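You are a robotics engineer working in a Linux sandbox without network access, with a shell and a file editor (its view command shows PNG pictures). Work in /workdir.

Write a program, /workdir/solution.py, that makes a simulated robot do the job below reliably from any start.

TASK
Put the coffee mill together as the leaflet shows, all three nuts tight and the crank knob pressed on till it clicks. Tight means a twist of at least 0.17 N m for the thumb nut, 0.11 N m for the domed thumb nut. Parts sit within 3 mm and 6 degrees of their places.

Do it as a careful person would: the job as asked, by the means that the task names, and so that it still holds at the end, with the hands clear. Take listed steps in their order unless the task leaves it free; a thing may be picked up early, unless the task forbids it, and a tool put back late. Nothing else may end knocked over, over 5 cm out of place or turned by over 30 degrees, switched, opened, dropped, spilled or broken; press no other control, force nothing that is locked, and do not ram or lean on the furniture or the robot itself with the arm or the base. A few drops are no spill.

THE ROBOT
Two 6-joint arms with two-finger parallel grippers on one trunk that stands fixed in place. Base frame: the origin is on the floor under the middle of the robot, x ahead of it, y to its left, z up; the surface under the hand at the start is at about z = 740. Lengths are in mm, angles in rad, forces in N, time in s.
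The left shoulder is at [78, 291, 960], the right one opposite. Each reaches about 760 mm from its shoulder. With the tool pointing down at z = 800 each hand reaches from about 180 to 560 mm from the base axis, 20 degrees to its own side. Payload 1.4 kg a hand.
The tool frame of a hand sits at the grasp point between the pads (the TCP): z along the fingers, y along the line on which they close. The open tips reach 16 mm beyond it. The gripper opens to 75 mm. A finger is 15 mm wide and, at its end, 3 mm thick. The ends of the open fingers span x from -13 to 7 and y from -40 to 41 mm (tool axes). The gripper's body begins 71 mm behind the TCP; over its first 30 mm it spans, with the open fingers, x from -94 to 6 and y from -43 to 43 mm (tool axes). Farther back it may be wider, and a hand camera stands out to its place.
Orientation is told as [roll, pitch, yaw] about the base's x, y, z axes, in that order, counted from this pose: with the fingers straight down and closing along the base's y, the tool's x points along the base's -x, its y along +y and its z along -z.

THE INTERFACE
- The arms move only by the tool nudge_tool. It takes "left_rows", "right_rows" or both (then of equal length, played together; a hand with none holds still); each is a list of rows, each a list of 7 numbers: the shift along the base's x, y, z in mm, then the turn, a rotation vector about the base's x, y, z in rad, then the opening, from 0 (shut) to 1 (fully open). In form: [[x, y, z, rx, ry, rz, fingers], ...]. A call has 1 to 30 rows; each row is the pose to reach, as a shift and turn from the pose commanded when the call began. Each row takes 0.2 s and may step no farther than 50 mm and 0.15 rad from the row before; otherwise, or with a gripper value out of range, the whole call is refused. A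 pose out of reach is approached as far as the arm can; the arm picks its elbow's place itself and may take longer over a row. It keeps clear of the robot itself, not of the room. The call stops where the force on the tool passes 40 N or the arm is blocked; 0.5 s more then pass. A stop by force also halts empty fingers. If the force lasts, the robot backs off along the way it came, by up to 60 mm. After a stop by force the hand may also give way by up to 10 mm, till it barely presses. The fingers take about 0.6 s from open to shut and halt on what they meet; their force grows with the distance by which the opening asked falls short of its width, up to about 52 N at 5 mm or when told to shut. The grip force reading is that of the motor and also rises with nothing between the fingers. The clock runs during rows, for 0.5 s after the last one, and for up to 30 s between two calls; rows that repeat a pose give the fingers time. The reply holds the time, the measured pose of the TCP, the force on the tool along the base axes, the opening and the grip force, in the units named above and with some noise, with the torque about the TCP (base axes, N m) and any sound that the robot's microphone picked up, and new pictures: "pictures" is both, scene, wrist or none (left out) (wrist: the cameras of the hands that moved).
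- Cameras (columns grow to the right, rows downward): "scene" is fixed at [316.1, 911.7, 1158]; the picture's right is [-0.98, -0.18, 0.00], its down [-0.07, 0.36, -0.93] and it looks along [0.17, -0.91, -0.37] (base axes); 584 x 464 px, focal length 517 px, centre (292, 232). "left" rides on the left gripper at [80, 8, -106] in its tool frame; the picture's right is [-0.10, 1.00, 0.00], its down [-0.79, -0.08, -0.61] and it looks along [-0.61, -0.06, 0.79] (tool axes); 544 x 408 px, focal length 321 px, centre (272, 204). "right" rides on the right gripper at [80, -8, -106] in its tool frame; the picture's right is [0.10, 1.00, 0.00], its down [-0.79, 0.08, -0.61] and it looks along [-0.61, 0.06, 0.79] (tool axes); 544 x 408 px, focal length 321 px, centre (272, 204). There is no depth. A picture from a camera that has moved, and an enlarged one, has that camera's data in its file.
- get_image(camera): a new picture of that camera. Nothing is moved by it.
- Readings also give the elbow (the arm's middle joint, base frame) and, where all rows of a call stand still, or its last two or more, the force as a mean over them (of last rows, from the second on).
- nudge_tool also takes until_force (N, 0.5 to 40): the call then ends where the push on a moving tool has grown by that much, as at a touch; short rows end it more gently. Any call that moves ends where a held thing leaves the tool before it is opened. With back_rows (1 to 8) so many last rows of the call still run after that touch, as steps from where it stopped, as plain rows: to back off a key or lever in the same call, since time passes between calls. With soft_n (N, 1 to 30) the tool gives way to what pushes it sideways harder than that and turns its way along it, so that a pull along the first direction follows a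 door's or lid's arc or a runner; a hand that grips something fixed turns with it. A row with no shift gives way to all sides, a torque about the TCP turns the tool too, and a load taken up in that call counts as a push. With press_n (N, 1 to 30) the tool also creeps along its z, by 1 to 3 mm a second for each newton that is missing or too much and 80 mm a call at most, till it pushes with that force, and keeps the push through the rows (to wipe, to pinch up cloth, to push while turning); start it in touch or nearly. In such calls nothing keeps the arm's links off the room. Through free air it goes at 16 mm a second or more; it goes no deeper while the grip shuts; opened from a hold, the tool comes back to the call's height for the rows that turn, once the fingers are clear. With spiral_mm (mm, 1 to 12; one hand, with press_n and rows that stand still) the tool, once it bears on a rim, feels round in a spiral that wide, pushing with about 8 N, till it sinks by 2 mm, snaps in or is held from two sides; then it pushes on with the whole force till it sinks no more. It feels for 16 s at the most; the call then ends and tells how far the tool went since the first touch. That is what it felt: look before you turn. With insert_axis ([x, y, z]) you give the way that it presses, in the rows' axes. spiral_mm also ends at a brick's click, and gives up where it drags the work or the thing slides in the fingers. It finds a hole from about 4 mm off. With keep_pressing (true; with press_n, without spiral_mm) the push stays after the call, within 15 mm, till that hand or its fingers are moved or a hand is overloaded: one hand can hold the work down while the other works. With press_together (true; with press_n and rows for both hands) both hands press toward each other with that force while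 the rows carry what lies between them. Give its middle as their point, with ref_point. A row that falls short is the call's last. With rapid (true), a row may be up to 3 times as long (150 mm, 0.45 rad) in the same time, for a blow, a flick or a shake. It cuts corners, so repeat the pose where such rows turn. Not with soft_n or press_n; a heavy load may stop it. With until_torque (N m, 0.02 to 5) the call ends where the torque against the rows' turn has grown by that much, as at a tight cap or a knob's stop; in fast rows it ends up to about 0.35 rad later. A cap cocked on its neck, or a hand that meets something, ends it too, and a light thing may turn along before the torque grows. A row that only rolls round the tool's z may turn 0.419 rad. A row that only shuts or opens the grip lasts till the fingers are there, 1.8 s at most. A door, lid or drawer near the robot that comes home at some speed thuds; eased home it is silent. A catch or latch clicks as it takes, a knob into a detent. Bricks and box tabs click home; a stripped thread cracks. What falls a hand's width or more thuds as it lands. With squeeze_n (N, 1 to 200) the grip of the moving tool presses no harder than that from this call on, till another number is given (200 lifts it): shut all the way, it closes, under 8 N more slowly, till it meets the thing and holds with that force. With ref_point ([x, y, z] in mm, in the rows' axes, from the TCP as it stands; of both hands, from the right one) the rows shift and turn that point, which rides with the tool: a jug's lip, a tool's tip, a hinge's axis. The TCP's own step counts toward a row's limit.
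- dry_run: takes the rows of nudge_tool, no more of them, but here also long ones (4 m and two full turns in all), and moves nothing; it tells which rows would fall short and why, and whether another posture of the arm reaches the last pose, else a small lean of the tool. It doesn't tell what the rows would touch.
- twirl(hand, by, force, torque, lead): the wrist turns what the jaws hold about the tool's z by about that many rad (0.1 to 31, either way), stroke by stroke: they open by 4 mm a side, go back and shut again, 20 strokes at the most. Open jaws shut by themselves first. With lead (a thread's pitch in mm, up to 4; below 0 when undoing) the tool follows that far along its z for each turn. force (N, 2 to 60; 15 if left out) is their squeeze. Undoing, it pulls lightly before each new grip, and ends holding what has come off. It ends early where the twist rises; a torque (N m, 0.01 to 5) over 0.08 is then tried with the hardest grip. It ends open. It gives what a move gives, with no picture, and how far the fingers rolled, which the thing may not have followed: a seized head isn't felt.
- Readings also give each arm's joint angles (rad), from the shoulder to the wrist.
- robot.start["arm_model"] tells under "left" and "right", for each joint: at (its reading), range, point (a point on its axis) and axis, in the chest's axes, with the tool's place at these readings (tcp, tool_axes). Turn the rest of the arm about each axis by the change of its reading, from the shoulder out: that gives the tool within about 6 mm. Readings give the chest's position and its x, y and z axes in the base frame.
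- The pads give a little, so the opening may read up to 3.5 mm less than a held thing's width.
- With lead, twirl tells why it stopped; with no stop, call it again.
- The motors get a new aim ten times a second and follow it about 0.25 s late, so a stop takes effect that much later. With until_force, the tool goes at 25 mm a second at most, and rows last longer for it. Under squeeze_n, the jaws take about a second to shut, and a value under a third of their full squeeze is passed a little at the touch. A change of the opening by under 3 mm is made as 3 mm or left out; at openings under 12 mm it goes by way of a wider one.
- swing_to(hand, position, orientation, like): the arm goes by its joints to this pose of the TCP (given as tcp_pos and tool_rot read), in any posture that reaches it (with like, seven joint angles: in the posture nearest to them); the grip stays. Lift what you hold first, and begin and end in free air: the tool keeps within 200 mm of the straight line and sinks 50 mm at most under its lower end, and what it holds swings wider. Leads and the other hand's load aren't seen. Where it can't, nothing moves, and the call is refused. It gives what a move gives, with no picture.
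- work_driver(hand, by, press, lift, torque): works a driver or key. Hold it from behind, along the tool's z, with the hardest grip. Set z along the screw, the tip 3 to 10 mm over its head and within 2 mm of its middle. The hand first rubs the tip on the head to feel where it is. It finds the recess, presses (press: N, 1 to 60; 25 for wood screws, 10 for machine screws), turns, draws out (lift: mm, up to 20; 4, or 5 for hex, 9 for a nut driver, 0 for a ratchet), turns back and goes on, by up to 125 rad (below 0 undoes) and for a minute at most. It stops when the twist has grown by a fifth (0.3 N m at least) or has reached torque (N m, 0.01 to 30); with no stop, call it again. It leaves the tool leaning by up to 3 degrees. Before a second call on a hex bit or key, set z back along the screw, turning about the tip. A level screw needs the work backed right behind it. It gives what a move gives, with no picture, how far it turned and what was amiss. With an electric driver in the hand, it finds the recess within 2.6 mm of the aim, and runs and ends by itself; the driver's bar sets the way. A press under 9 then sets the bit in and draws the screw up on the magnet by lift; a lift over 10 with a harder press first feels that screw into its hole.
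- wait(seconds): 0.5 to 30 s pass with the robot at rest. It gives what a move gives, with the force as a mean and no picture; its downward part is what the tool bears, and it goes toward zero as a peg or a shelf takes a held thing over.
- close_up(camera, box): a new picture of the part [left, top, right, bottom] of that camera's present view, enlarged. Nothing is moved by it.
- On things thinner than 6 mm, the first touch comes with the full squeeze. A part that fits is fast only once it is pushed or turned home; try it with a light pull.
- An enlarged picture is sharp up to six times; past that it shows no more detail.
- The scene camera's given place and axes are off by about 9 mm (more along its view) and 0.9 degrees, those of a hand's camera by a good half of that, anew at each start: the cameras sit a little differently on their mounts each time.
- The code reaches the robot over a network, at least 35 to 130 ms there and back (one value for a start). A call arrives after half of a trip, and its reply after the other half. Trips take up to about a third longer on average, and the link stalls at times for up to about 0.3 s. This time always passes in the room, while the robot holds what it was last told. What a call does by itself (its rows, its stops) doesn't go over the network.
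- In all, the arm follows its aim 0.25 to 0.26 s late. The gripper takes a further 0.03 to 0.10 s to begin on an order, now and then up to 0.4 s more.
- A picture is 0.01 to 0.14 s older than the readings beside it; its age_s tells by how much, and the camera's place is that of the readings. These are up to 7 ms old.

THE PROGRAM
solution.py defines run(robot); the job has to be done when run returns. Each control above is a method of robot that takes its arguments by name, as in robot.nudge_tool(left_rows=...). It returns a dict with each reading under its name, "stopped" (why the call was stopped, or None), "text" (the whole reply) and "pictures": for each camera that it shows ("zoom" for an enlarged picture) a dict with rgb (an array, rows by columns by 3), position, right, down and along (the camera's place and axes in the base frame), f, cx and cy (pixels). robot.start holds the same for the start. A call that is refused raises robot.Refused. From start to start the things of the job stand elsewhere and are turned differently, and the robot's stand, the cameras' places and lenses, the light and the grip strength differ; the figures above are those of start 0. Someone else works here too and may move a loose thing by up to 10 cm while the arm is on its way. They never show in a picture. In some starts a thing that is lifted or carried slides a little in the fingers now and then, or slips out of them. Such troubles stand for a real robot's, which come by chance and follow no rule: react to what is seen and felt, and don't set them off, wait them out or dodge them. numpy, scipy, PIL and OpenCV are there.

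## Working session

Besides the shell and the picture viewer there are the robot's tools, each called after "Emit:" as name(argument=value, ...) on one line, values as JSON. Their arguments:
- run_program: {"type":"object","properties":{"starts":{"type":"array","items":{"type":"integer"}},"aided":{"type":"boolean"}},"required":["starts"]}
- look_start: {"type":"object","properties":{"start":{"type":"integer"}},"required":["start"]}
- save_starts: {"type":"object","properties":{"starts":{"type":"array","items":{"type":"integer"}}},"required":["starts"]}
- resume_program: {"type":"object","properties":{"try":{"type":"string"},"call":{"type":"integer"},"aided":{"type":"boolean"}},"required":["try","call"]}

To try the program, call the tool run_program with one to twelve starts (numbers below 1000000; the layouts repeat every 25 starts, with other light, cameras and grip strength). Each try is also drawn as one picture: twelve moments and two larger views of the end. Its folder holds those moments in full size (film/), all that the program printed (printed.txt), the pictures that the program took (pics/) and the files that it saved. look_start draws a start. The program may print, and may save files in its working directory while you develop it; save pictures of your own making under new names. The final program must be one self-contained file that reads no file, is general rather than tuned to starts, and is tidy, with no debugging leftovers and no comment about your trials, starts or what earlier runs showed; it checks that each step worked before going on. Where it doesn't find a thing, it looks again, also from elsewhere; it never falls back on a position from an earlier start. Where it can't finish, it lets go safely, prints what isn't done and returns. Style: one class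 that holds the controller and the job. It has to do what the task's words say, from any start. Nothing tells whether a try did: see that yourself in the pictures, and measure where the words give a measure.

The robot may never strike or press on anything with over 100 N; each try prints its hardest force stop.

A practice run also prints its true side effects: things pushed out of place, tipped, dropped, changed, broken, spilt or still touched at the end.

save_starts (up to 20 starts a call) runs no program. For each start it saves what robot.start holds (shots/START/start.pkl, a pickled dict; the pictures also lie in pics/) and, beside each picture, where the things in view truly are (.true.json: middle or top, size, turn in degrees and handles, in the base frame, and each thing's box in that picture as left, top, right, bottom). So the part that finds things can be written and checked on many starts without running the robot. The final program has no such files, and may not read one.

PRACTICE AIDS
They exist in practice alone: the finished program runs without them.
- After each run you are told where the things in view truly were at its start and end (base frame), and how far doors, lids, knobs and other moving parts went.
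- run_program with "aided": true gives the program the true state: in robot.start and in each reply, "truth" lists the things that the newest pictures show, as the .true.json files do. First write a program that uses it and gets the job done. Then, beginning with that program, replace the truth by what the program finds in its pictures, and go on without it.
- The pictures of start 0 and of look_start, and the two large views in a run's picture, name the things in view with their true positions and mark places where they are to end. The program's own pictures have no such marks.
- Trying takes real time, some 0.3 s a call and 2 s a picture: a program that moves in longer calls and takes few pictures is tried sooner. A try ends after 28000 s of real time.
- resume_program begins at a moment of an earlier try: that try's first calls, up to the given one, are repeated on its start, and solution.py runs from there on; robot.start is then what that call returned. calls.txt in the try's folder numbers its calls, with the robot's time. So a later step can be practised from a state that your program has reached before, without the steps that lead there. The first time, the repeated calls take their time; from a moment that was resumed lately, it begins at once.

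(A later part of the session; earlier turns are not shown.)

```bash
cd /workdir; cat src/h_fit.py src/i_job.py
```

```text
    # ------------------------------------------------------------ the drawer

    def put_drawer_in(self):
        """Rest a corner on the sill, lead it into the opening and against the jamb, and straighten the drawer."""
        case, drawer, seat = self.things['case'], self.things['drawer'], FITTINGS['drawer'].seat
        self.dock_case()
        arm, _ = self.fetch(drawer)

        def at(depth, aside=0.0, yaw=0.0, height=-1.5):
            back = standing(aside, 62 + depth, height, yaw * DEG) @ shift(y=-62)
            return self.holding(arm, case.pose @ seat @ DRAWER_START @ back)

        self.travel(arm, at(0, height=45))
        for side in (1, -1, 1):
            self.sight_held(arm)
            self.locate(arm, case)
            before, arm.retreat = case.pose, at(-4, height=8)
            self.go(arm, at(7.5, -3 * side, 7 * side, 9), 6)
            for depth, aside, yaw in ((7.5, -3, 7), (14.5, -3, 7), (14.5, 3, 7), (15.5, 3, 0), (34, 1, 0)):
                self.go(arm, at(depth, aside * side, yaw * side), 2, touching=True)
            self.locate(arm, case, 25)
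            arm.retreat = at(-4, height=8)
            if (inverse(before) @ case.pose)[1, 3] < 6:
                self.go(arm, at((DRAWER_END - DRAWER_START)[1, 3], height=0), 4, touching=True)
                self.let_go(arm, case.pose @ seat @ DRAWER_END, case)
                return
            self.withdraw(arm)
        raise Setback('the drawer does not go into the case')

    def push_for(self, home, start, cloud):
        """The arm and the pose of its fingers that best push the drawer from `start` to its home, or None."""
        ways = [[raised(home @ start @ shift(y=-12) @ pose, 45), home @ start @ shift(y=-12) @ pose, home @ pose]
                for pose in DRAWER_PUSHES]
        for arm in self.arms:
            index = self.easiest(arm, ways, 0, cloud)
            if index is not None:
                return arm, DRAWER_PUSHES[index]

    def shut_drawer(self):
        case, drawer, seat = self.things['case'], self.things['drawer'], FITTINGS['drawer'].seat
        start = shift(y=min(0.0, (drawer.seat - seat)[1, 3]))
        push = self.push_for(upright(case.pose) @ seat, start, self.cloud(drawer))
        if push is None:
            raise Setback('neither hand can push the drawer')
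        arm, pose = push
        self.park(self.other(arm))
        self.travel(arm, raised(case.pose @ seat @ start @ shift(y=-12) @ pose, 45), 0)
        self.locate(arm, case)
        outside = case.pose @ seat @ start @ shift(y=-12) @ pose
        arm.retreat = raised(outside, 45)
        self.go(arm, outside, 6)
        self.go(arm, case.pose @ seat @ shift(y=6) @ pose, 2, touching=True, rest=2)
        self.put(drawer, case.pose @ seat, case)
        self.go(arm, case.pose @ seat @ shift(y=-12) @ pose, 4)
        self.withdraw(arm)
        self.locate(arm, case)
        seen = self.sight(arm, drawer, 0, (0.5, 5, 0.5, 0.003, 0.003, 0.01))
        gap = -(inverse(drawer.pose) @ seen)[1, 3] if seen is not None else -DRAWER_END[1, 3]
        if gap > 2:
            self.put(drawer, drawer.pose @ shift(y=-gap), case)
            raise Setback('the drawer is not shut')

    # ------------------------------------------------------------ setting a part on its seat

    def sight_mill(self, arm, thing):
        """The pose of the case or of a fitted part, as close looks from the case upward show it."""
        if thing.host is None:
            self.locate(arm, thing)
            return thing.pose
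        self.sight_mill(arm, thing.host)
        pose = self.sight(arm, thing, 5)
        if pose is None:
            return thing.pose
        local = inverse(thing.host.pose) @ pose
        droop = np.clip(-local[2, 0], 0, 0.18) if thing.kind == 'crank' else 0.0
        self.put(thing, thing.host.pose @ standing(*thing.seat[:3, 3], yaw_of(local)) @ turn(1, droop), thing.host)
        return pose

    def look_down(self, thing, views):
        """See the mill with the empty left hand, from the best of the poses in the thing's frame."""
        left, right = self.arms
        index = self.easiest(left, [[upright(thing.pose) @ view] for view in views], 70, self.cloud())
        self.park(right)
        self.travel(left, upright(thing.pose) @ views[index or 0], 70)
        self.sight_mill(left, thing)

    def offset(self, arm, pose):
        """Where the held thing is, in the frame of a pose."""
        return (inverse(pose) @ self.hand(arm) @ arm.grasp)[:3, 3]

    def slide_on(self, arm, mouth, way, tilt):
        """Set the held part tilted on its peg, slide it till the hole catches, and stand it up; tells if it sank."""
        def at(height, along, share=1.0):
            lean = Rotation.from_rotvec(np.cross(way, (0, 0, tilt * share))).as_matrix()
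            return self.holding(arm, mouth @ placed(way * along + (0, 0, height), lean))

        self.go(arm, at(10, -5), 6)
        self.go(arm, at(3, -3), 3)
        for above, height in ((3, -2), (-2, -4), (-4, -6)):
            self.follow(arm, [at((above + height) / 2, -3), at(height, -3)], touching=True)
            top = self.offset(arm, mouth)[2]
            if top > height + 1.2:
                break
        for near, far in ((-3, 5), (5, 10), (10, 15)):
            self.follow(arm, [at(height, along) for along in np.linspace(near, far, 6)[1:]], touching=True)
            place = self.offset(arm, mouth)
            if place @ way > 0.5 or place[2] < top - 1.5:
                break
        caught = place @ way + 3
        self.follow(arm, [at(height - 2 * share, far + (caught - far) * share, 1 - share)
                          for share in np.linspace(0, 1, 8)[1:]], touching=True)
        self.follow(arm, [at(height - 2 - 2 * share, caught - 4 * share, 0) for share in (1 / 3, 2 / 3, 1)],
                    touching=True)
        return self.offset(arm, mouth)[2] < min(top, 1) - 2.5

    def enter(self, arm, mouth, trial):
        """Start the held part on its host, if need be by sliding it on; tells whether that may have worked."""
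        tilt = FITTINGS[arm.held.name].tilt or (10 * DEG if trial and arm.held.kind != 'spindle' else 0)
        way = np.r_[STUDS[0][1], -STUDS[0][0], 0] if arm.held.kind == 'hopper' else inverse(arm.grasp)[:3, 1] * (1, 1, 0)
        cloud = self.cloud(arm.held)
        for sign in ((1, -1), (-1, 1))[trial % 2] if tilt else ():
            way = sign * way / length(way)
            leaning = mouth @ placed((0, 0, 0), Rotation.from_rotvec(np.cross(way, (0, 0, tilt))).as_matrix())
            if all(self.clearance(arm, self.holding(arm, raised(leaning, height)), arm.opening, cloud) > 2
                   for height in (0, 10)):
                return self.slide_on(arm, mouth, way, tilt)
            way = sign * way
        self.go(arm, self.holding(arm, mouth @ shift(z=4)), 4)
        return True

    def lower(self, arm, goal, twist):
        """Lower the held part to the goal, circling and twisting it where it sticks; tells if it got there."""
        def height():
            return self.offset(arm, goal)[2]

        before = math.inf
        while 2 < height() < before - 2:
            before = height()
            aim = max(-2, before - 9)
            self.go(arm, self.holding(arm, goal @ shift(z=aim)), 3, touching=True)
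            for radius in (2, 3.5):
                if height() > max(aim + 3.5, 2):
                    press = min(aim + 3, height() - 4)
                    self.follow(arm, [self.holding(arm, goal @ standing(
                        radius * math.cos(angle), radius * math.sin(angle), press, twist * math.sin(0.62 * angle)))
                        for angle in np.arange(12) * 1.12] + [self.holding(arm, goal @ shift(z=press))], touching=True)
        place = self.offset(arm, goal)
        return place[2] < 3.5 and length(place[:2]) < 4.5

    def fit(self, thing):
        """Fetch a part, set it on its seat, and see that it is there."""
        rule = FITTINGS[thing.name]
        host = self.things[rule.host]
        seat = inverse(FITTINGS[rule.host].seat) @ rule.seat
        if thing.kind == 'hopper':
            self.look_down(host, CASE_VIEWS)
        arm, spin = self.fetch(thing)
        self.travel(arm, self.holding(arm, host.pose @ seat @ standing(0, 0, rule.over + HOVER, spin)))
        way_out = self.hand(arm)
        if rule.over > rule.mouth:
            self.go(arm, raised(way_out, rule.mouth - rule.over), 10)
        for trial in range(5):
            arm.retreat = way_out
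            self.sight_held(arm)
            goal = self.sight_mill(arm, host) @ seat @ turn(2, spin)
            arm.retreat = self.holding(arm, goal @ shift(z=rule.mouth + HOVER))
            twist = {'crank': 0.1 + 0.1 * trial, 'hopper': 0.015}.get(thing.kind, 0.0)
            if self.enter(arm, goal @ shift(z=rule.mouth), trial) and self.lower(arm, goal @ shift(z=rule.rest), twist):
                break
            self.withdraw(arm)
        else:
            arm.retreat = way_out
            raise Setback(f'the {thing.name} does not go on')
        thing.turned = 0.0
        settled = shift(z=rule.rest) if rule.torque else turn(1, 8 * DEG) if thing.kind == 'crank' else np.eye(4)
        self.let_go(arm, host.pose @ seat @ settled, host, max(45, rule.over + HOVER - rule.rest))
        self.confirm(arm, thing)

    def confirm(self, arm, thing):
        """See that a part sits on the mill."""
        self.sight_mill(arm, thing.host)
        self.sight(arm, thing, 4)

    # ------------------------------------------------------------ the nuts

    def free_arc(self, arm, poses, opening, cloud):
        """The widest range of yaws through which the open hand can turn about the poses' axis."""
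        pose = poses[0]
        swing = math.atan2(*(pose - arm.foot)[1::-1, 3]) - yaw_of(pose)
        yaws = swing + np.arange(-2.2, 2.2, 0.05)
        grasp = pinch(0, 0)
        free = [all(self.clearance(arm, pose @ turn(2, yaw) @ grasp, opening, cloud) > 3 and
                    self.solve(arm, pose @ turn(2, yaw) @ grasp)[1] > 0.1 for pose in poses) for yaw in yaws]
        runs = [[yaw for yaw, _ in run] for good, run in itertools.groupby(zip(yaws, free), lambda pair: pair[1]) if good]
        run = max(runs, key=len, default=[])
        if len(run) < 12:
            raise Setback('the hand has no room to turn')
        return run[0], run[-1]

    def tighten(self, thing):
        """Run a nut down its thread stroke by stroke, and draw it tight with the hardest grip."""
        arm, rule, grip = self.arms[0], FITTINGS[thing.name], GRIPS[thing.kind]
        opening, seat = grip.width + 12, inverse(FITTINGS[rule.host].seat) @ rule.seat

        def level(axis):
            """The place of the fingertips, which follow the nut down."""
            return standing(*carry(axis, (0, 0, grip.tip + rule.rest * max(0, 1 - thing.turned / THREAD_TURNS))))

        def arc(start, end, press=0.0):
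            return [raised(level(axis), -press) @ pinch(0, 0, yaw)
                    for yaw in np.linspace(start, end, 2 + int(abs(end - start) / 0.25))[1:]]

        if thing.kind == 'dome':
            self.take_crank(CRANK_CAGES, 50)
            self.grip(self.arms[1], 24)
        else:
            self.park(self.arms[1])
        axis = thing.host.pose @ seat
        low, high = self.free_arc(arm, [standing(*carry(axis, (0, 0, grip.tip + z))) for z in (3, 35)], opening,
                                  np.r_[self.cloud(thing), self.partner_cloud(arm)])
        self.travel(arm, raised(level(axis), 28) @ pinch(0, 0, high), opening)
        axis = self.sight_mill(arm, thing.host) @ seat
        arm.retreat = raised(level(axis), 28) @ pinch(0, 0, high)
        self.go(arm, level(axis) @ pinch(0, 0, high), 4)
        seated, limit = False, max(thing.turned + 2, THREAD_TURNS + 1.5)
        while not thing.done:
            hard = seated or thing.turned > limit
            self.grip(arm, 0, squeeze_n=200 if hard else 30)
            if not self.grips(arm, grip.width):
                self.lose(thing)
                raise Setback(f'the {thing.name} is not between the fingers')
            yaw, end, enough = high, max(low, high - 0.7) if hard else low, rule.torque if hard else 0.18
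            while yaw > end and (yaw == high or arm.twist < enough):
                step = min(yaw - end, 0.04 if hard else max(0.6, (THREAD_TURNS - 0.8 - thing.turned) * 2 * math.pi))
                self.follow(arm, arc(yaw, yaw - step, 1.2), touching=True, rest=3 if hard else 2, rapid=True)
                yaw, thing.turned = yaw - step - 1e-9, thing.turned + step / (2 * math.pi)
            seated, thing.done = arm.twist > 0.18, hard and arm.twist >= enough
            self.grip(arm, opening)
            if hard and not seated and thing.turned > limit:
                raise Setback(f'the {thing.name} does not draw tight')
            self.follow(arm, arc(yaw, high), rapid=True)
        self.put(thing, thing.host.pose @ seat, thing.host)
        self.withdraw(arm)
        if thing.kind == 'dome':
            self.grip(self.arms[1], 50)
            self.withdraw(self.arms[1])

    # ------------------------------------------------------------ the crank and its knob

    def take_crank(self, poses, opening):
        """Bring the right hand's open fingers round the crank's end from the side."""
        arm, crank = self.arms[1], self.things['crank']
        end = crank_end(crank.pose)
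        index = self.easiest(arm, [[end @ pose, end @ pose @ shift(z=-50)] for pose in poses], opening,
                             np.r_[self.cloud(crank), self.partner_cloud(arm)])
        if index is None:
            raise Setback('the right hand cannot reach the crank')
        self.travel(arm, end @ poses[index] @ shift(z=-50), opening)
        goal = crank_end(self.sight_mill(arm, crank)) @ poses[index]
        arm.retreat = goal @ shift(z=-50)
        self.go(arm, goal @ shift(z=-30), 8)
        self.go(arm, goal, 5)

    def crank_error(self):
        return wrapped(yaw_of(self.things['crank'].pose) - yaw_of(self.things['case'].pose))

    def press_knob(self):
        """Squeeze the knob and the crank together till they click, and point the crank as the leaflet shows."""
        left, right, knob, crank = *self.arms, self.things['knob'], self.things['crank']
        for _ in range(3):
            self.look_down(crank, CRANK_VIEWS)
            error = self.crank_error()
            if knob.done and abs(error) < 3 * DEG:
                return
            self.park(left)
            self.take_crank(KNOB_PINCHES, 70)
            for squeeze in (15, 25, 35, 200):
                knob.done |= 'snap' in (self.grip(right, 0, squeeze_n=squeeze).get('heard') or '')
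                if knob.done:
                    break
            if right.opening < 30:
                self.lose(knob)
                raise Setback('the knob is not on the crank')
            if abs(error) > 1.5 * DEG:
                hub, hand = standing(*crank.pose[:3, 3]), self.hand(right)
                swings = [hub @ turn(2, -error * share) @ inverse(hub)
                          for share in np.linspace(0, 1, 3 + int(abs(error) / 0.03))[1:]]
                self.follow(right, [swing @ hand for swing in swings], touching=True)
                right.retreat = swings[-1] @ right.retreat
                self.put(crank.host, swings[-1] @ crank.host.pose, crank.host.host)
            self.grip(right, 70)
            self.withdraw(right)
        raise Setback('the knob does not click, or the crank does not stay pointed')

    # ------------------------------------------------------------ the job

    def recover(self):
        """Get both hands empty and into free air; what they hold goes back to where it was taken."""
        for arm in self.arms:
            if arm.held:
                self.grip(arm, 0, squeeze_n=200)
                if not self.grips(arm, arm.grip.width):
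                    self.lose(arm.held)
                    arm.held, arm.weight = None, 0.0
            elif arm.retreat is not None and arm.asked < arm.opening + 1:
                self.grip(arm, arm.opening + 14)
            self.withdraw(arm)
            if arm.held:
                self.set_down(arm, *arm.origin)

    def attempt(self, thing, step):
        """Do a step of the job; after a setback, tidy up, find what has got lost, and try again."""
        for self.setbacks in range(8):
            try:
                self.recover()
                if self.disturbed or thing.lost:
                    self.search()
                    thing.lost = self.things['case'].lost = False
                return step(thing)
            except Setback as setback:
                print(f'{thing.name}: {setback}')
        raise Setback(f'the {thing.name} could not be dealt with')

    def finish_drawer(self, drawer):
        if drawer.host is None:
            self.put_drawer_in()
        self.shut_drawer()
        drawer.done = True

    def finish_case(self, case):
        before = case.pose
        self.settle_case()
        if self.setbacks or not self.same_place(before, case.pose):
            self.shut_drawer()
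        case.done = True

    def finish_part(self, thing):
        rule = FITTINGS[thing.name]
        if thing.host is not self.things[rule.host]:
            self.fit(thing)
        if rule.torque:
            self.tighten(thing)
        elif thing.kind == 'knob':
            self.press_knob()
        thing.done = True

    def build(self):
        try:
            self.survey()
            self.attempt(self.things['drawer'], self.finish_drawer)
            self.attempt(self.things['case'], self.finish_case)
            for thing in self.parts()[2:]:
                self.attempt(thing, self.finish_part)
        except Setback as setback:
            print(f'Giving up: {setback}.')
        self.tidy_up()
        left = [name for name in FITTINGS if name not in self.things or not self.things[name].done]
        print('Not done: ' + ', '.join(left) + '.' if left else 'The coffee mill is put together.')

    def tidy_up(self):
        """Leave both hands empty and clear of the work."""
        for self.setbacks in range(3):
            try:
                self.recover()
                for arm in self.arms:
                    self.park(arm)
                return
            except Setback as setback:
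                print(f'tidying up: {setback}')


def run(robot):
    MillBuilder(robot).build()
```

```bash
cd /workdir; cat src/dev.py tools/dry.py tools/ed.py tools/b.sh exp/full.py tools/top.py tools/t9.py tools/ck.py
```

```text
# ================= dev harness =================
import pickle, time, os, re, traceback
import sys, types
sys.modules['devmod']=types.ModuleType('devmod'); sys.modules['devmod'].Record=Record; Record.__module__='devmod'
np.set_printoptions(precision=1,suppress=True,linewidth=190)
TN={'coffee mill case':'case','mill drawer':'drawer','grinding ring':'ring','spindle':'spindle','hopper':'hopper','hopper lid':'lid','bush':'bush','setting wheel':'wheel','crank':'crank','washer':'washer','thumb nut':'nut','domed thumb nut':'dome','crank knob':'knob'}
def tpose(t):
    T=standing(*t['centre'][:2],t['foot_top_z'][0],t['yaw']*DEG)
    return T@shift(-41.6,0,0) if t['name']=='crank' else T
def ps(T): return f"({T[0,3]:.1f},{T[1,3]:.1f},{T[2,3]:.1f} y{yaw_of(T)/DEG:.1f} t{T[0,2]/DEG:.1f},{T[1,2]/DEG:.1f})"
def hs(T): return f"({T[0,3]:.0f},{T[1,3]:.0f},{T[2,3]:.0f} y{math.atan2(-T[0,1],T[1,1])/DEG:.0f} p{math.acos(min(1,-T[2,2]))/DEG:.0f})"
def drawn(view,items,others=()):
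    im=view.rgb[...,::-1].copy()
    for p in outline(view,items,np.eye(4),others,7).pixels: cv2.circle(im,(int(p[0]*16-8),int(p[1]*16-8)),12,(0,255,0),-1,cv2.LINE_AA,4)
    return im
def packed(p): return {**p,'rgb':cv2.imencode('.png',np.asarray(p['rgb']))[1]}
LOG=[None]
class Dev(MillBuilder):
    n=0; t=0; depth=0; quiet=False
    def __init__(s,robot):
        s.truth={}; super().__init__(robot); s.note(robot.start); s.cpu=time.process_time()
    def log(s,*a):
        if LOG[0] is None: LOG[0]=open('log.txt','a')
        print(f'[{s.n} {s.t:.0f}s]'+' '*s.depth,*a,file=LOG[0],flush=True)
    def note(s,r):
        seen={}
        for t in r.get('truth') or ():
            if t['name'] in TN: seen.setdefault(TN[t['name']],{})[tuple(t['centre'])]=t
        for k,v in seen.items(): s.truth[k]=(s.n,list(v.values()))
    def tr(s,name):
        n,l=s.truth.get(name.split()[-1],(0,[]))
        return f'T@{s.n-n}'+''.join(f"({t['centre'][0]:.0f},{t['centre'][1]:.0f},{t['foot_top_z'][0]:.0f} y{t['yaw']:.0f} t{t['tilt']:.0f})" for t in l)
    def call(s,control,**a):
        try: r=super().call(control,**a)
        except Setback as e: s.log('REFUSED',e); raise
        s.n+=1; s.t=r.get('time_s',s.t); s.last={k:v for k,v in r.items() if k!='pictures'}; s.note(r)
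        extra=[l for l in r['text'].split('\n') if not re.match(r'(left|right)_|time_s|chest|(left|right) joints allow|truth',l) and l.strip()] if control not in('close_up','get_image','dry_run') else []
        if r.get('stopped') or extra: s.log('!!',control,r.get('stopped'),str(extra)[:300])
        return r
    def save(s,tag):
        d={k:v for k,v in vars(s).items() if k!='robot'}; st=getattr(s,'start0',None) or s.robot.start
        d['start0']={'pictures':{k:{**p,'rgb':np.zeros_like(p['rgb'])} for k,p in st['pictures'].items()}}
        pickle.dump(d,open(f'ck_{s.n:04d}_{tag}.pkl','wb'))
    @classmethod
    def load(c,robot,fn):
        s=c.__new__(c); vars(s).update(pickle.load(open(fn,'rb')))
        class R:
            start=s.start0
            def __getattr__(self,k): return getattr(robot,k)
        s.robot=R(); return s
    def match(s,view,thing,radius,spread,widths=(3,1.5,.8)):
        f=super().match(view,thing,radius,spread,widths)
        if len(widths)==3 and widths[0]==3:
            d=twist_between(thing.pose,f.pose)*[1,1,1,57,57,57]
            s.log('see',view.arm.side[0],thing.name+('*' if view.arm.held is thing else ''),f'{f.support:.2f}/{f.count}','d',d,ps(f.pose),s.tr(thing.name))
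            cv2.imwrite(f'v{s.n:04d}_{thing.kind}.jpg',drawn(view,[(sh,f.pose@p) for sh,p in s.body(thing)],s.scenery(thing)),[1,80])
        elif len(widths)==2 and f.count>=20 and f.support<.5:
            s.log('review',thing.name,f'{f.support:.2f}/{f.count}',ps(thing.pose),s.tr(thing.name))
            cv2.imwrite(f'v{s.n:04d}_review_{thing.kind}.jpg',drawn(view,s.scenery()),[1,80])
        return f
    def find(s,t,views):
        r=super().find(t,views); s.log('find',t.name,'/'.join(f'{x*100:.0f}' for x in sorted([x[0] for x in r],reverse=True)[:3]),'LOST' if t.lost else '',ps(t.pose),s.tr(t.name)); return r
    def take_stock(s,views):
        s.keep(views,'survey'); super().take_stock(views)
    def keep(s,views,tag):
        st=s.robot.start
        pickle.dump(dict(start={**{k:v for k,v in st.items() if k!='pictures'},'pictures':{k:packed(p) for k,p in st['pictures'].items()}},truth=[t for n,l in s.truth.values() for t in l]+(st.get('truth') or []),
            log=[dict(side=v.arm.side,pic=packed(v.picture),push=v.push,opening=v.opening) for v in views]),open(tag+'.pkl','wb'))
    def look(s,arm,picture=None):
        picture=picture or s.call('get_image',camera=arm.side)['pictures'][arm.side]
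        v=super().look(arm,picture); v.picture=picture; return v
    def attempt(s,thing,step):
        s.save(thing.name.replace(' ','')); s.log('=====',thing.name,f'cpu {time.process_time()-s.cpu:.0f}')
        def logged(t):
            try: return step(t)
            except Setback as e: s.log('SETBACK',thing.name,e,'<',' '.join(f.name for f in traceback.extract_tb(e.__traceback__)[1:] if f.name!='wrapper')); raise
        return super().attempt(thing,logged)
    def follow(s,arm,poses,**k):
        r=super().follow(arm,poses,**k)
        if k.get('rapid') and k.get('touching'): s.log('stroke',f'Tz {arm.twist} op {arm.opening}',hs(s.hand(arm)))
        return r
    def withdraw(s,arm):
        if not(arm.held and arm.retreat is not None): return super().withdraw(arm)
        goal=s.solve(arm,arm.retreat)[0]; super().withdraw(arm); w=arm.weight; arm.weight=1; p=s.sag(arm,arm.aim); arm.weight=w
        s.log('weigh',arm.held.kind,w,'miss',(goal-s.angles(arm))*1e3,'perN',p*1e3)
    def sight_held(s,arm):
        super().sight_held(arm); s.scenery(); s.log('held',ps(arm.held.pose))
    def offset(s,arm,pose):
        o=super().offset(arm,pose)
        if getattr(s,'lastoff',None)!=s.n: s.log('at',o)
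        s.lastoff=s.n; return o
    def grip(s,arm,opening,**k):
        r=super().grip(arm,opening,**k)
        if opening==0 and k.get('squeeze_n')!=30: s.log('grip',arm.side[0],k,arm.opening,hs(s.hand(arm)))
        return r
    def scene(s,p,r=110):
        c=s.robot.start['pictures']['scene']; Y=np.array([c['right'],c['down'],c['along']])@(np.array(p)-c['position']); u,v=Y[:2]/Y[2]*c['f']+[c['cx'],c['cy']]; w=r*c['f']/Y[2]
        s.call('close_up',camera='scene',box=[int(max(0,u-w*1.26)),int(max(0,v-w)),int(min(584,u+w*1.26)),int(min(464,v+w))])
def traced(name,show=None,result=None):
    def wrapper(s,*a,**k):
        if show: s.log(name,show(s,*a,**k))
        s.depth+=1
        try: r=getattr(MillBuilder,name)(s,*a,**k)
        finally: s.depth-=1
        if result: s.log(name,'->',result(r))
        return r
    setattr(Dev,name,wrapper)
traced('pick',lambda s,arm,t,g:f'{arm.side} {t.name} {hs(t.pose@g.pose)}')
traced('set_down',lambda s,arm,p,h=None:ps(p))
traced('let_go',lambda s,arm,*a:hs(s.hand(arm)))
traced('relay',lambda s,t:t.name)
traced('search',lambda s:[t.name for t in s.things.values() if t.lost])
traced('choose_site',None,ps); traced('choose_dock',None,ps)
traced('slide_on',lambda s,arm,m,w,t:f'{w} {hs(s.hand(arm))}',str); traced('lower',lambda s,*a:'',str)
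traced('free_arc',None,lambda r:np.array(r)/DEG)
for name in('shut_drawer','tighten','take_crank','press_knob','confirm','tidy_up'): traced(name,lambda s,*a:'')
"""offline kinematic dry run: dry.py [-v] starts"""
from sv import *
import io,contextlib
V='-v' in sys.argv
class Dry(MillBuilder):
    t=0; depth=0
    def log(s,*a):
        s.lines.append(f'[{s.t:.0f}s c{time.process_time()-s.c0:.0f}]'+' '*s.depth+' '.join(map(str,a)))
        if V: print(s.lines[-1],file=sys.stderr)
    def call(s,control,**a):
        s.t+=.15
        if control!='nudge_tool': return {}
        arm=s.arms['right_rows' in a]; rows=a[arm.side+'_rows']; s.t+=.5+.2*len(rows); op=rows[-1][6]*75; r={'stopped':None,'text':''}
        if abs(op-arm.asked)>1:
            s.t+=.6; arm.opening=op
            if op==0 and a.get('squeeze_n'):
                s.t+=.5; arm.opening=s.w-1 if arm.side=='left' or s.cur.kind!='knob' or s.cur.host is None else 40
                r['heard']='snap'
        return r
    def drive(s,arm,path,opening=None,touching=False,rest=1,**o):
        r=super().drive(arm,path,opening,True,rest,**o); arm.push=np.zeros(6); arm.readings=path[-1]-arm.calibration[5:11]; arm.aim=arm.readings.copy()
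        if o.get('rapid') and touching:
            arm.twist=.05+max(0,s.cur.turned-6.2)*8 ; arm.twist=min(arm.twist,.25 if not s.hard else .4)
        return r
    def grip(s,arm,opening,**o):
        s.hard=o.get('squeeze_n')==200; return super().grip(arm,opening,**o)
    def shows(s,arm,thing):
        lens=make_view(s.robot.start['pictures'][arm.side],s.hand(arm)@camera_mount(arm),s.hand(arm),arm.opening); o=s.scenery(thing)
        return len(outline(lens,s.body(thing),thing.pose,o,spacing=2).pixels)
    def sight(s,arm,thing,radius=10,spread=None):
        n=s.shows(arm,thing); s.t+=.2
        if n<40: s.log('POORVIEW',thing.name,n,arm.side,hs(s.hand(arm)))
        return thing.pose if n>=10 else None
    def sight_held(s,arm):
        n=s.shows(arm,arm.held); s.t+=.2
        if n<25: s.log('POORVIEW held',arm.held.name,n)
    def locate(s,arm,thing,radius=10,recheck=False): super().locate(arm,thing)
    def review(s,arm): s.t+=.2
    def travel(s,arm,goal,opening=None,**o):
        try: return super().travel(arm,goal,opening,**o)
        except Setback:
            from t9 import why
            w=arm.opening if arm.held else max(opening or 0,arm.opening); cloud=np.r_[s.cloud(*[arm.held] if arm.held else []),s.partner_cloud(arm)]; tree=cKDTree(cloud)
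            f=lambda p:(why(s,arm,p,w,cloud).round(),round(s.load_clearance(arm,p,tree)))
            s.log('NOWAY from',hs(s.hand(arm)),*f(s.hand(arm)),'to',hs(goal),*f(goal))
            if V:
                R=[]
                for path in s.routes(arm,s.angles(arm),s.solve(arm,goal)[0]):
                    P=[s.hand(arm,a) for a in path]; P=[p for p in P if min(length((p-goal)[:3,3]),length((p-P[0])[:3,3]))>60] or P
                    g=[min(s.clearance(arm,p,w,cloud),s.load_clearance(arm,p,tree)) for p in P]; R.append((min(g),len(R),P[np.argmin(g)]))
                g,i,p=max(R,key=lambda r:r[0]); s.log(' best',round(g),i,hs(p),*f(p))
            raise
    def search(s):
        for t in s.things.values(): t.lost=False
        s.disturbed=False
    def survey(s): s.t=60
    def pick(s,arm,t,g): s.cur=t; s.w=g.width; s.log('pick',arm.side,t.name,hs(t.pose@g.pose)); super().pick(arm,t,g)
    def attempt(s,thing,step):
        s.log('=====',thing.name); s.cur=thing
        def logged(t):
            try: return step(t)
            except Setback as e: s.nset=getattr(s,'nset',0)+1; assert s.nset<5,'too many'; s.log('SETBACK',thing.name,e,'<',' '.join(f.name for f in traceback.extract_tb(e.__traceback__)[1:] if f.name!='wrapper')); raise
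        return super().attempt(thing,logged)
def tr(name,show=None,result=None):
    def wrapper(s,*a,**k):
        if show: s.log(name,show(s,*a,**k))
        s.depth+=1
        try: r=getattr(MillBuilder,name)(s,*a,**k)
        finally: s.depth-=1
        if result: s.log(name,'->',result(r))
        return r
    setattr(Dry,name,wrapper)
tr('set_down',lambda s,arm,p,h=None:ps(p)); tr('let_go',lambda s,arm,*a:hs(s.hand(arm))); tr('relay',lambda s,t:t.name)
tr('choose_site',None,ps); tr('choose_dock',None,ps); tr('free_arc',None,lambda r:np.array(r)/DEG); tr('slide_on',lambda s,*a:'')
def setup(n,cls=Dry):
    s,views,T,pegs=loadsv(n,cls); d=pickle.load(open(f'/workdir/viz/cal{n}.pkl','rb')); s.lines=[]; s.c0=time.process_time()
    s.things=d['things']
    for a,c in zip(s.arms,d['cal']): a.calibration=c; a.aim=a.readings.copy(); a.asked=a.opening
    for t in s.loose():
        t.shape=SHAPES[t.kind]
        k={'first nut':'nut','second nut':'nut2'}.get(t.name,t.name)
        if k in T: s.put(t,d['M']@T[k])
        t.lost=False
    o=np.concatenate([carry(t.pose,t.shape.outline) for t in s.loose()])
    s.bench,s.back=ConvexHull(o[:,:2]).equations,o[:,0].max()+10
    return s
if __name__=='__main__':
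  for n in [int(a) for a in sys.argv[1:] if a!='-v']:
    s=setup(n); s.log('case',ps(s.things['case'].pose)); b=io.StringIO()
    try:
        with contextlib.redirect_stdout(b): s.build()
    except Exception: s.log('CRASH',traceback.format_exc()[-900:] if getattr(s,'nset',0)<5 else 'too many')
    open(f'/workdir/viz/dry{n}.txt','w').write('\n'.join(s.lines))
    c=lambda k:sum(k in l for l in s.lines)
    print(n,f'{s.t:.0f}s cpu{time.process_time()-s.c0:.0f}','relays',c('relay'),'casemoves',c(' case ('),'setbacks',c('SETBACK'),'poor',c('POORVIEW'),'crash',c('CRASH'),b.getvalue().split('\n')[-2:][0][:70],flush=True)
def sub(fn,a,b,c=1):
    fn='/workdir/src/'+fn; s=open(fn).read(); assert a in s,(fn,a); open(fn,'w').write(s.replace(a,b,c))
def span(fn,a,b,new):
    fn='/workdir/src/'+fn; s=open(fn).read(); i=s.index(a); j=s.index(b,i) if b else len(s); open(fn,'w').write(s[:i]+new+s[j:])
#!/bin/bash
# b.sh extra.py : dev build
cd /workdir; cat src/[a-z]_*.py src/dev.py "$@" > solution.py
def run(robot):
    s=Dev(robot)
    try: s.build()
    except Exception: s.log('CRASH',traceback.format_exc()); print(traceback.format_exc()[-600:])
    s.log('END',f'cpu {time.process_time()-s.cpu:.0f}'); s.scene(s.things['case'].pose[:3,3]+(0,0,110),130); s.log(*[n+s.tr(n) for n in s.truth])
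from dry import *
def top(s,title='',k=.62):
    W,H=int(960*k),int(640*k); im=np.full((H,W,3),255,np.uint8)
    P=lambda p:np.c_[(540-np.asarray(p)[:,1])*k,(720-np.asarray(p)[:,0])*k].astype(np.int32)
    for a in s.arms:
        for r in (55,400,500,600): cv2.circle(im,tuple(int(v) for v in P([a.foot[:2,3]])[0]),int(r*k),(215,215,215),1)
    g=level_grid(WHOLE_TABLE,TABLE,4).reshape(-1,3); b=s.on_bench(g)
    for p in P(g[np.abs(b)<1.5]): cv2.circle(im,tuple(int(v) for v in p),0,(0,160,0))
    for name,zone,c in(('dock',DOCK_ZONE,(255,0,0)),('site',SITE_ZONE,(0,0,255))):
        if name in s.sites:
            for z in zone: cv2.polylines(im,[P(carry(s.sites[name],[(z.low[0],z.low[1],0),(z.high[0],z.low[1],0),(z.high[0],z.high[1],0),(z.low[0],z.high[1],0)]))],True,c)
    for t in s.things.values():
        cv2.polylines(im,[P(carry(t.pose,t.shape.outline))],True,(0,0,0))
        if t.kind in('case','drawer'): cv2.polylines(im,[P(carry(t.pose,[(0,0,0),(0,-80,0)]))],False,(0,120,255),2)
        if t.host is None: cv2.putText(im,t.kind[:4],tuple(int(v) for v in P([t.pose[:2,3]])[0]+(-12,3)),0,.33,(160,0,0))
    cv2.putText(im,title,(5,15),0,.5,(0,0,0)); return im
def sheet(ims,fn,cols=3):
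    ims=ims+[ims[0]*0+255]*(-len(ims)%cols); cv2.imwrite(fn,np.vstack([np.hstack(ims[i:i+cols]) for i in range(0,len(ims),cols)]))
if __name__=='__main__': sheet([top(setup(int(n)),n,.5) for n in sys.argv[1:]],'/workdir/viz/top.png',4)
from sv import *
def why(s,arm,pose,opening,cloud):
    angles,room=s.solve(arm,pose); hulls=hand_hulls(round(opening))
    corners=np.concatenate([h.corners for h in hulls[:-1]]); read=joint_frames(arm.foot,angles-arm.calibration[5:11])[-1]
    bulk=carry(pose,np.r_[corners[corners[:,2]<-30],hulls[-1].corners]); near=cloud[(np.abs(cloud-carry(pose,(-20,0,-90)))<190).all(1)]
    return np.array([(room-.07)*100+4,body_distance(carry(read,corners))-18,body_distance(carry(read,arm.mount[None,:3,3]))-26,hull_distance(hulls,carry(inverse(pose),near)),bulk[:,2].min()-TABLE,s.leaflet_distance(bulk)])
if __name__=='__main__':
  from top import *
  for a in sys.argv[1:]:
    n,name=a.split(':'); name={'n1':'first nut','n2':'second nut'}.get(name,name); s=setup(int(n)); t=s.things[name]; r=GRIPS[t.kind]; cloud=s.cloud(t,*([s.things['spindle']] if name=='washer' else []))
    print(a,ps(t.pose),'dist',[round(length((t.pose-x.foot)[:2,3])) for x in s.arms],'back',round(s.back))
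    L=sorted([(-(w:=np.min([why(s,arm,p@g.pose,g.opening,cloud) for p in lift_from(upright(t.pose))],0)).min(),arm.side[0],pi,hs(t.pose@g.pose),str(w.round())) for arm in s.arms for g in r.grasps for pi in [g.handicap]])
    for l in L[:2]: print('   ',*l[1:])
from sv import *
from PIL import Image
def ck(run,n=None):
    f=sorted(glob.glob(f'/workdir/runs/{run}/ck_*.pkl')); f=[x for x in f if n is None or int(x.split('ck_')[1][:4])<=n][-1]
    return Dev.load(None,f)
def pic(fn):
    p=json.load(open(fn.replace('.png','.json'))); p['rgb']=np.array(Image.open(fn).convert('RGB')); return p
```

```bash
cd /workdir; cat tools/sv.py; tools/b.sh exp/full.py; cd tools; (OMP_NUM_THREADS=1 timeout 500 python dry.py 112 113 > /tmp/d1.txt 2>&1 &) ; OMP_NUM_THREADS=1 timeout 500 python dry.py 114 115; sleep 20; cat /tmp/d1.txt
```

```text
"""offline survey data"""
import sys,glob,pickle,json,time
sys.path.insert(0,'/workdir/tools')
open('/workdir/viz/all.py','w').write(''.join(open(f).read() for f in sorted(glob.glob('/workdir/src/[a-z]_*.py'))+['/workdir/src/dev.py']))
exec(compile(open('/workdir/viz/all.py').read(),'/workdir/viz/all.py','exec'))
from mont import mont
TN['spindle block']='block'
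def loadsv(n,cls=None):
    d=pickle.load(open(sorted(glob.glob(f'/workdir/runs/*_start{n}/survey.pkl'))[-1],'rb'))
    for p in list(d['start']['pictures'].values())+[l['pic'] for l in d['log']]: p['rgb']=cv2.imdecode(p['rgb'],1)
    s=(cls or MillBuilder)(Record(start=d['start'])); views=[]
    for l in d['log']:
        a=s.arms[l['side']=='right']; a.push=l['push']; a.opening=l['opening']; views.append(s.look(a,picture=l['pic']))
    T={}
    for t in d['truth']:
        k=TN.get(t['name'])
        if k=='nut' and k in T and length(T[k][:2,3]-t['centre'][:2])>8: k='nut2'
        if k and k not in T: T[k]=tpose(t)
    if 'spindle' in T: T['block']=standing(*T['spindle'][:2,3],740,yaw_of(T['spindle']))
    pegs=[t['centre'] for t in d['truth'] if t['name']=='bamboo peg']
    return s,views,T,pegs
114 1198s cpu64 relays 0 casemoves 1 setbacks 0 poor 0 crash 0 The coffee mill is put together.
115 1226s cpu129 relays 2 casemoves 1 setbacks 0 poor 0 crash 0 The coffee mill is put together.
112 1247s cpu86 relays 1 casemoves 2 setbacks 0 poor 0 crash 0 The coffee mill is put together.
113 1324s cpu89 relays 3 casemoves 2 setbacks 0 poor 0 crash 0 The coffee mill is put together.
```

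```bash
cd /workdir/tools; (OMP_NUM_THREADS=1 nohup python dry.py 105 106 107 108 109 110 111 121 122 123 119 100 103 > /tmp/d1.txt 2>&1 &)
```

```text
(no output)
```

Emit:
run_program(starts=[112,114,115], aided=true)

```text
start 112: the program ran to its end; ended at 1237 s after 669 calls; force stops 0; side effects: none; picture: runs/042_start112/film.png
truly, at the start (base frame, mm): coffee mill case middle [368.0, 153.0, 794.0], turned -92.0 degrees; mill drawer middle [215.0, 182.0, 763.0], turned -20.0 degrees; grinding ring middle [497.0, 40.0, 752.0], turned 4.0 degrees; spindle middle [523.0, -52.0, 813.0], turned -96.0 degrees; hopper middle [463.0, 310.0, 760.0], turned -93.0 degrees; hopper lid middle [313.0, 361.0, 751.0], turned 85.0 degrees; bush middle [411.0, -48.0, 745.0], turned -63.0 degrees; setting wheel middle [242.0, -16.0, 744.0], turned 65.0 degrees; crank middle [210.0, 349.0, 750.0], turned 133.0 degrees; washer middle [472.0, -47.0, 774.0], turned -96.0 degrees; thumb nut middle [326.0, -104.0, 752.0], turned -32.0 degrees; thumb nut middle [484.0, 94.0, 752.0], turned 14.0 degrees; domed thumb nut middle [520.0, 195.0, 751.0], turned -66.0 degrees; crank knob middle [396.0, 8.0, 757.0], turned -94.0 degrees; bamboo peg middle [265.0, -155.0, 790.0], turned -90.0 degrees; bamboo peg middle [307.0, -155.0, 790.0], turned -90.0 degrees
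truly, at the end (base frame, mm): coffee mill case middle [376.0, 182.0, 794.0], turned -115.0 degrees; mill drawer middle [346.0, 195.0, 773.0], turned -115.0 degrees; grinding ring middle [376.0, 183.0, 830.0], turned -36.0 degrees; spindle middle [500.0, 255.0, 775.0], turned 136.0 degrees; hopper middle [375.0, 182.0, 850.0], turned -115.0 degrees; hopper lid middle [502.0, 251.0, 773.0], turned -151.0 degrees; bush middle [511.0, 232.0, 761.0], turned -156.0 degrees; setting wheel middle [514.0, 224.0, 757.0], turned 21.0 degrees; crank middle [488.0, 187.0, 751.0], turned -143.0 degrees; washer middle [522.0, 206.0, 747.0], turned 140.0 degrees; thumb nut middle [401.0, 113.0, 846.0], turned -127.0 degrees; thumb nut middle [351.0, 251.0, 846.0], turned 71.0 degrees; domed thumb nut middle [532.0, 189.0, 752.0], turned 27.0 degrees; crank knob middle [396.0, 8.0, 757.0], turned -94.0 degrees; bamboo rail middle [273.0, -405.0, 751.0], turned -90.0 degrees; bamboo rail middle [215.0, -405.0, 751.0], turned -90.0 degrees
dome: the dome does not go on
dome: the dome does not show in the hand as it should
dome: the dome does not show in the hand as it should
dome: the dome is not where it was
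dome: there is no free spot for the dome
dome: there is no free spot for the dome
dome: there is no free spot for the dome
dome: there is no free spot for the dome
Giving up: the dome could not be dealt with.
Not done: dome, knob.

start 114: the program ran to its end; ended at 251 s after 92 calls; force stops 0; side effects: none; picture: runs/042_start114/film.png
truly, at the start (base frame, mm): coffee mill case middle [423.0, 63.0, 794.0], turned -89.0 degrees; mill drawer middle [265.0, 35.0, 763.0], turned -173.0 degrees; grinding ring middle [320.0, -153.0, 752.0], turned -42.0 degrees; spindle middle [584.0, -134.0, 813.0], turned -87.0 degrees; hopper middle [515.0, 312.0, 760.0], turned 111.0 degrees; hopper lid middle [355.0, 221.0, 751.0], turned -71.0 degrees; bush middle [264.0, -75.0, 745.0], turned -175.0 degrees; setting wheel middle [544.0, 27.0, 744.0], turned 0.0 degrees; crank middle [242.0, 180.0, 750.0], turned -102.0 degrees; washer middle [532.0, -137.0, 774.0], turned -87.0 degrees; thumb nut middle [407.0, -196.0, 752.0], turned -57.0 degrees; thumb nut middle [587.0, 188.0, 752.0], turned -77.0 degrees; domed thumb nut middle [633.0, -231.0, 751.0], turned -29.0 degrees; crank knob middle [414.0, -102.0, 757.0], turned 27.0 degrees; bamboo peg middle [315.0, -255.0, 790.0], turned -90.0 degrees; bamboo peg middle [357.0, -255.0, 790.0], turned -90.0 degrees
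truly, at the end (base frame, mm): coffee mill case middle [496.0, 67.0, 800.0], turned -82.0 degrees; mill drawer middle [407.0, 52.0, 773.0], turned -79.0 degrees; grinding ring middle [320.0, -153.0, 752.0], turned -42.0 degrees; spindle middle [584.0, -134.0, 813.0], turned -87.0 degrees; hopper middle [515.0, 312.0, 760.0], turned 111.0 degrees; hopper lid middle [355.0, 221.0, 751.0], turned -71.0 degrees; bush middle [264.0, -75.0, 745.0], turned -175.0 degrees; crank middle [242.0, 180.0, 750.0], turned -102.0 degrees; washer middle [532.0, -137.0, 774.0], turned -87.0 degrees; thumb nut middle [407.0, -196.0, 752.0], turned -57.0 degrees; thumb nut middle [587.0, 188.0, 752.0], turned -77.0 degrees; domed thumb nut middle [633.0, -231.0, 751.0], turned -29.0 degrees; crank knob middle [414.0, -102.0, 757.0], turned 27.0 degrees; bamboo rail middle [265.0, -505.0, 751.0], turned -90.0 degrees; bamboo peg middle [315.0, -299.0, 790.0], turned -90.0 degrees; bamboo rail middle [323.0, -505.0, 751.0], turned -90.0 degrees
drawer: the case is not where it was
drawer: the case is not where it was
drawer: neither hand can push the drawer
drawer: neither hand can push the drawer
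drawer: neither hand can push the drawer
drawer: neither hand can push the drawer
drawer: neither hand can push the drawer
drawer: neither hand can push the drawer
Giving up: the drawer could not be dealt with.
Not done: case, drawer, ring, spindle, hopper, first nut, second nut, lid, bush, wheel, crank, washer, dome, knob.

start 115: the program ran to its end; ended at 2022 s after 1043 calls; force stops 0; side effects: none; picture: runs/042_start115/film.png
truly, at the start (base frame, mm): coffee mill case middle [403.0, 215.0, 794.0], turned -95.0 degrees; mill drawer middle [371.0, 46.0, 763.0], turned 80.0 degrees; grinding ring middle [530.0, 189.0, 752.0], turned 108.0 degrees; spindle middle [540.0, -4.0, 813.0], turned -69.0 degrees; hopper middle [543.0, 479.0, 760.0], turned -166.0 degrees; hopper lid middle [304.0, 375.0, 751.0], turned -161.0 degrees; bush middle [563.0, 85.0, 745.0], turned 85.0 degrees; setting wheel middle [254.0, 221.0, 744.0], turned -103.0 degrees; crank middle [233.0, 494.0, 750.0], turned 94.0 degrees; washer middle [492.0, -23.0, 774.0], turned -69.0 degrees; thumb nut middle [572.0, 265.0, 752.0], turned 134.0 degrees; thumb nut middle [287.0, 130.0, 752.0], turned 139.0 degrees; domed thumb nut middle [227.0, 63.0, 751.0], turned -16.0 degrees; crank knob middle [478.0, 75.0, 757.0], turned -169.0 degrees; bamboo peg middle [315.0, -105.0, 790.0], turned -90.0 degrees; bamboo peg middle [357.0, -105.0, 790.0], turned -90.0 degrees
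truly, at the end (base frame, mm): coffee mill case middle [342.0, 139.0, 794.0], turned -119.0 degrees; mill drawer middle [315.0, 155.0, 773.0], turned -119.0 degrees; hopper middle [342.0, 139.0, 850.0], turned -119.0 degrees; hopper lid middle [343.0, 138.0, 875.0], turned 151.0 degrees; bush middle [343.0, 138.0, 891.0], turned 74.0 degrees; setting wheel middle [342.0, 137.0, 900.0], turned -67.0 degrees; crank middle [313.0, 108.0, 912.0], turned -134.0 degrees; washer middle [342.0, 137.0, 916.0], turned 92.0 degrees; thumb nut middle [323.0, 210.0, 846.0], turned 113.0 degrees; thumb nut middle [362.0, 68.0, 846.0], turned 115.0 degrees; domed thumb nut middle [342.0, 138.0, 929.0], turned -60.0 degrees; crank knob middle [301.0, 23.0, 757.0], turned -89.0 degrees; bamboo rail middle [265.0, -355.0, 751.0], turned -90.0 degrees; bamboo rail middle [323.0, -355.0, 751.0], turned -90.0 degrees; drainer base middle [475.0, -355.0, 753.0], turned -90.0 degrees; bamboo peg middle [315.0, -149.0, 790.0], turned -90.0 degrees
case: something has been moved
case: stopped in row 7 (left hand): the held thing left the tool; the commanded pose is now the measured one
hopper: the fingers missed the hopper
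hopper: the hopper does not go on
hopper: the hopper lies the other way round
hopper: the hopper lies the other way round
hopper: stopped in row 7 (left hand): the held thing left the tool; the commanded pose is now the measured one
first nut: the left arm fell short
first nut: the first nut does not go on
knob: the right arm fell short
knob: the right arm fell short
knob: the right arm fell short
knob: the knob is not on the crank
knob: there is no free spot for the knob
knob: there is no free spot for the knob
knob: there is no free spot for the knob
knob: there is no free spot for the knob
Giving up: the knob could not be dealt with.
Not done: knob.
```

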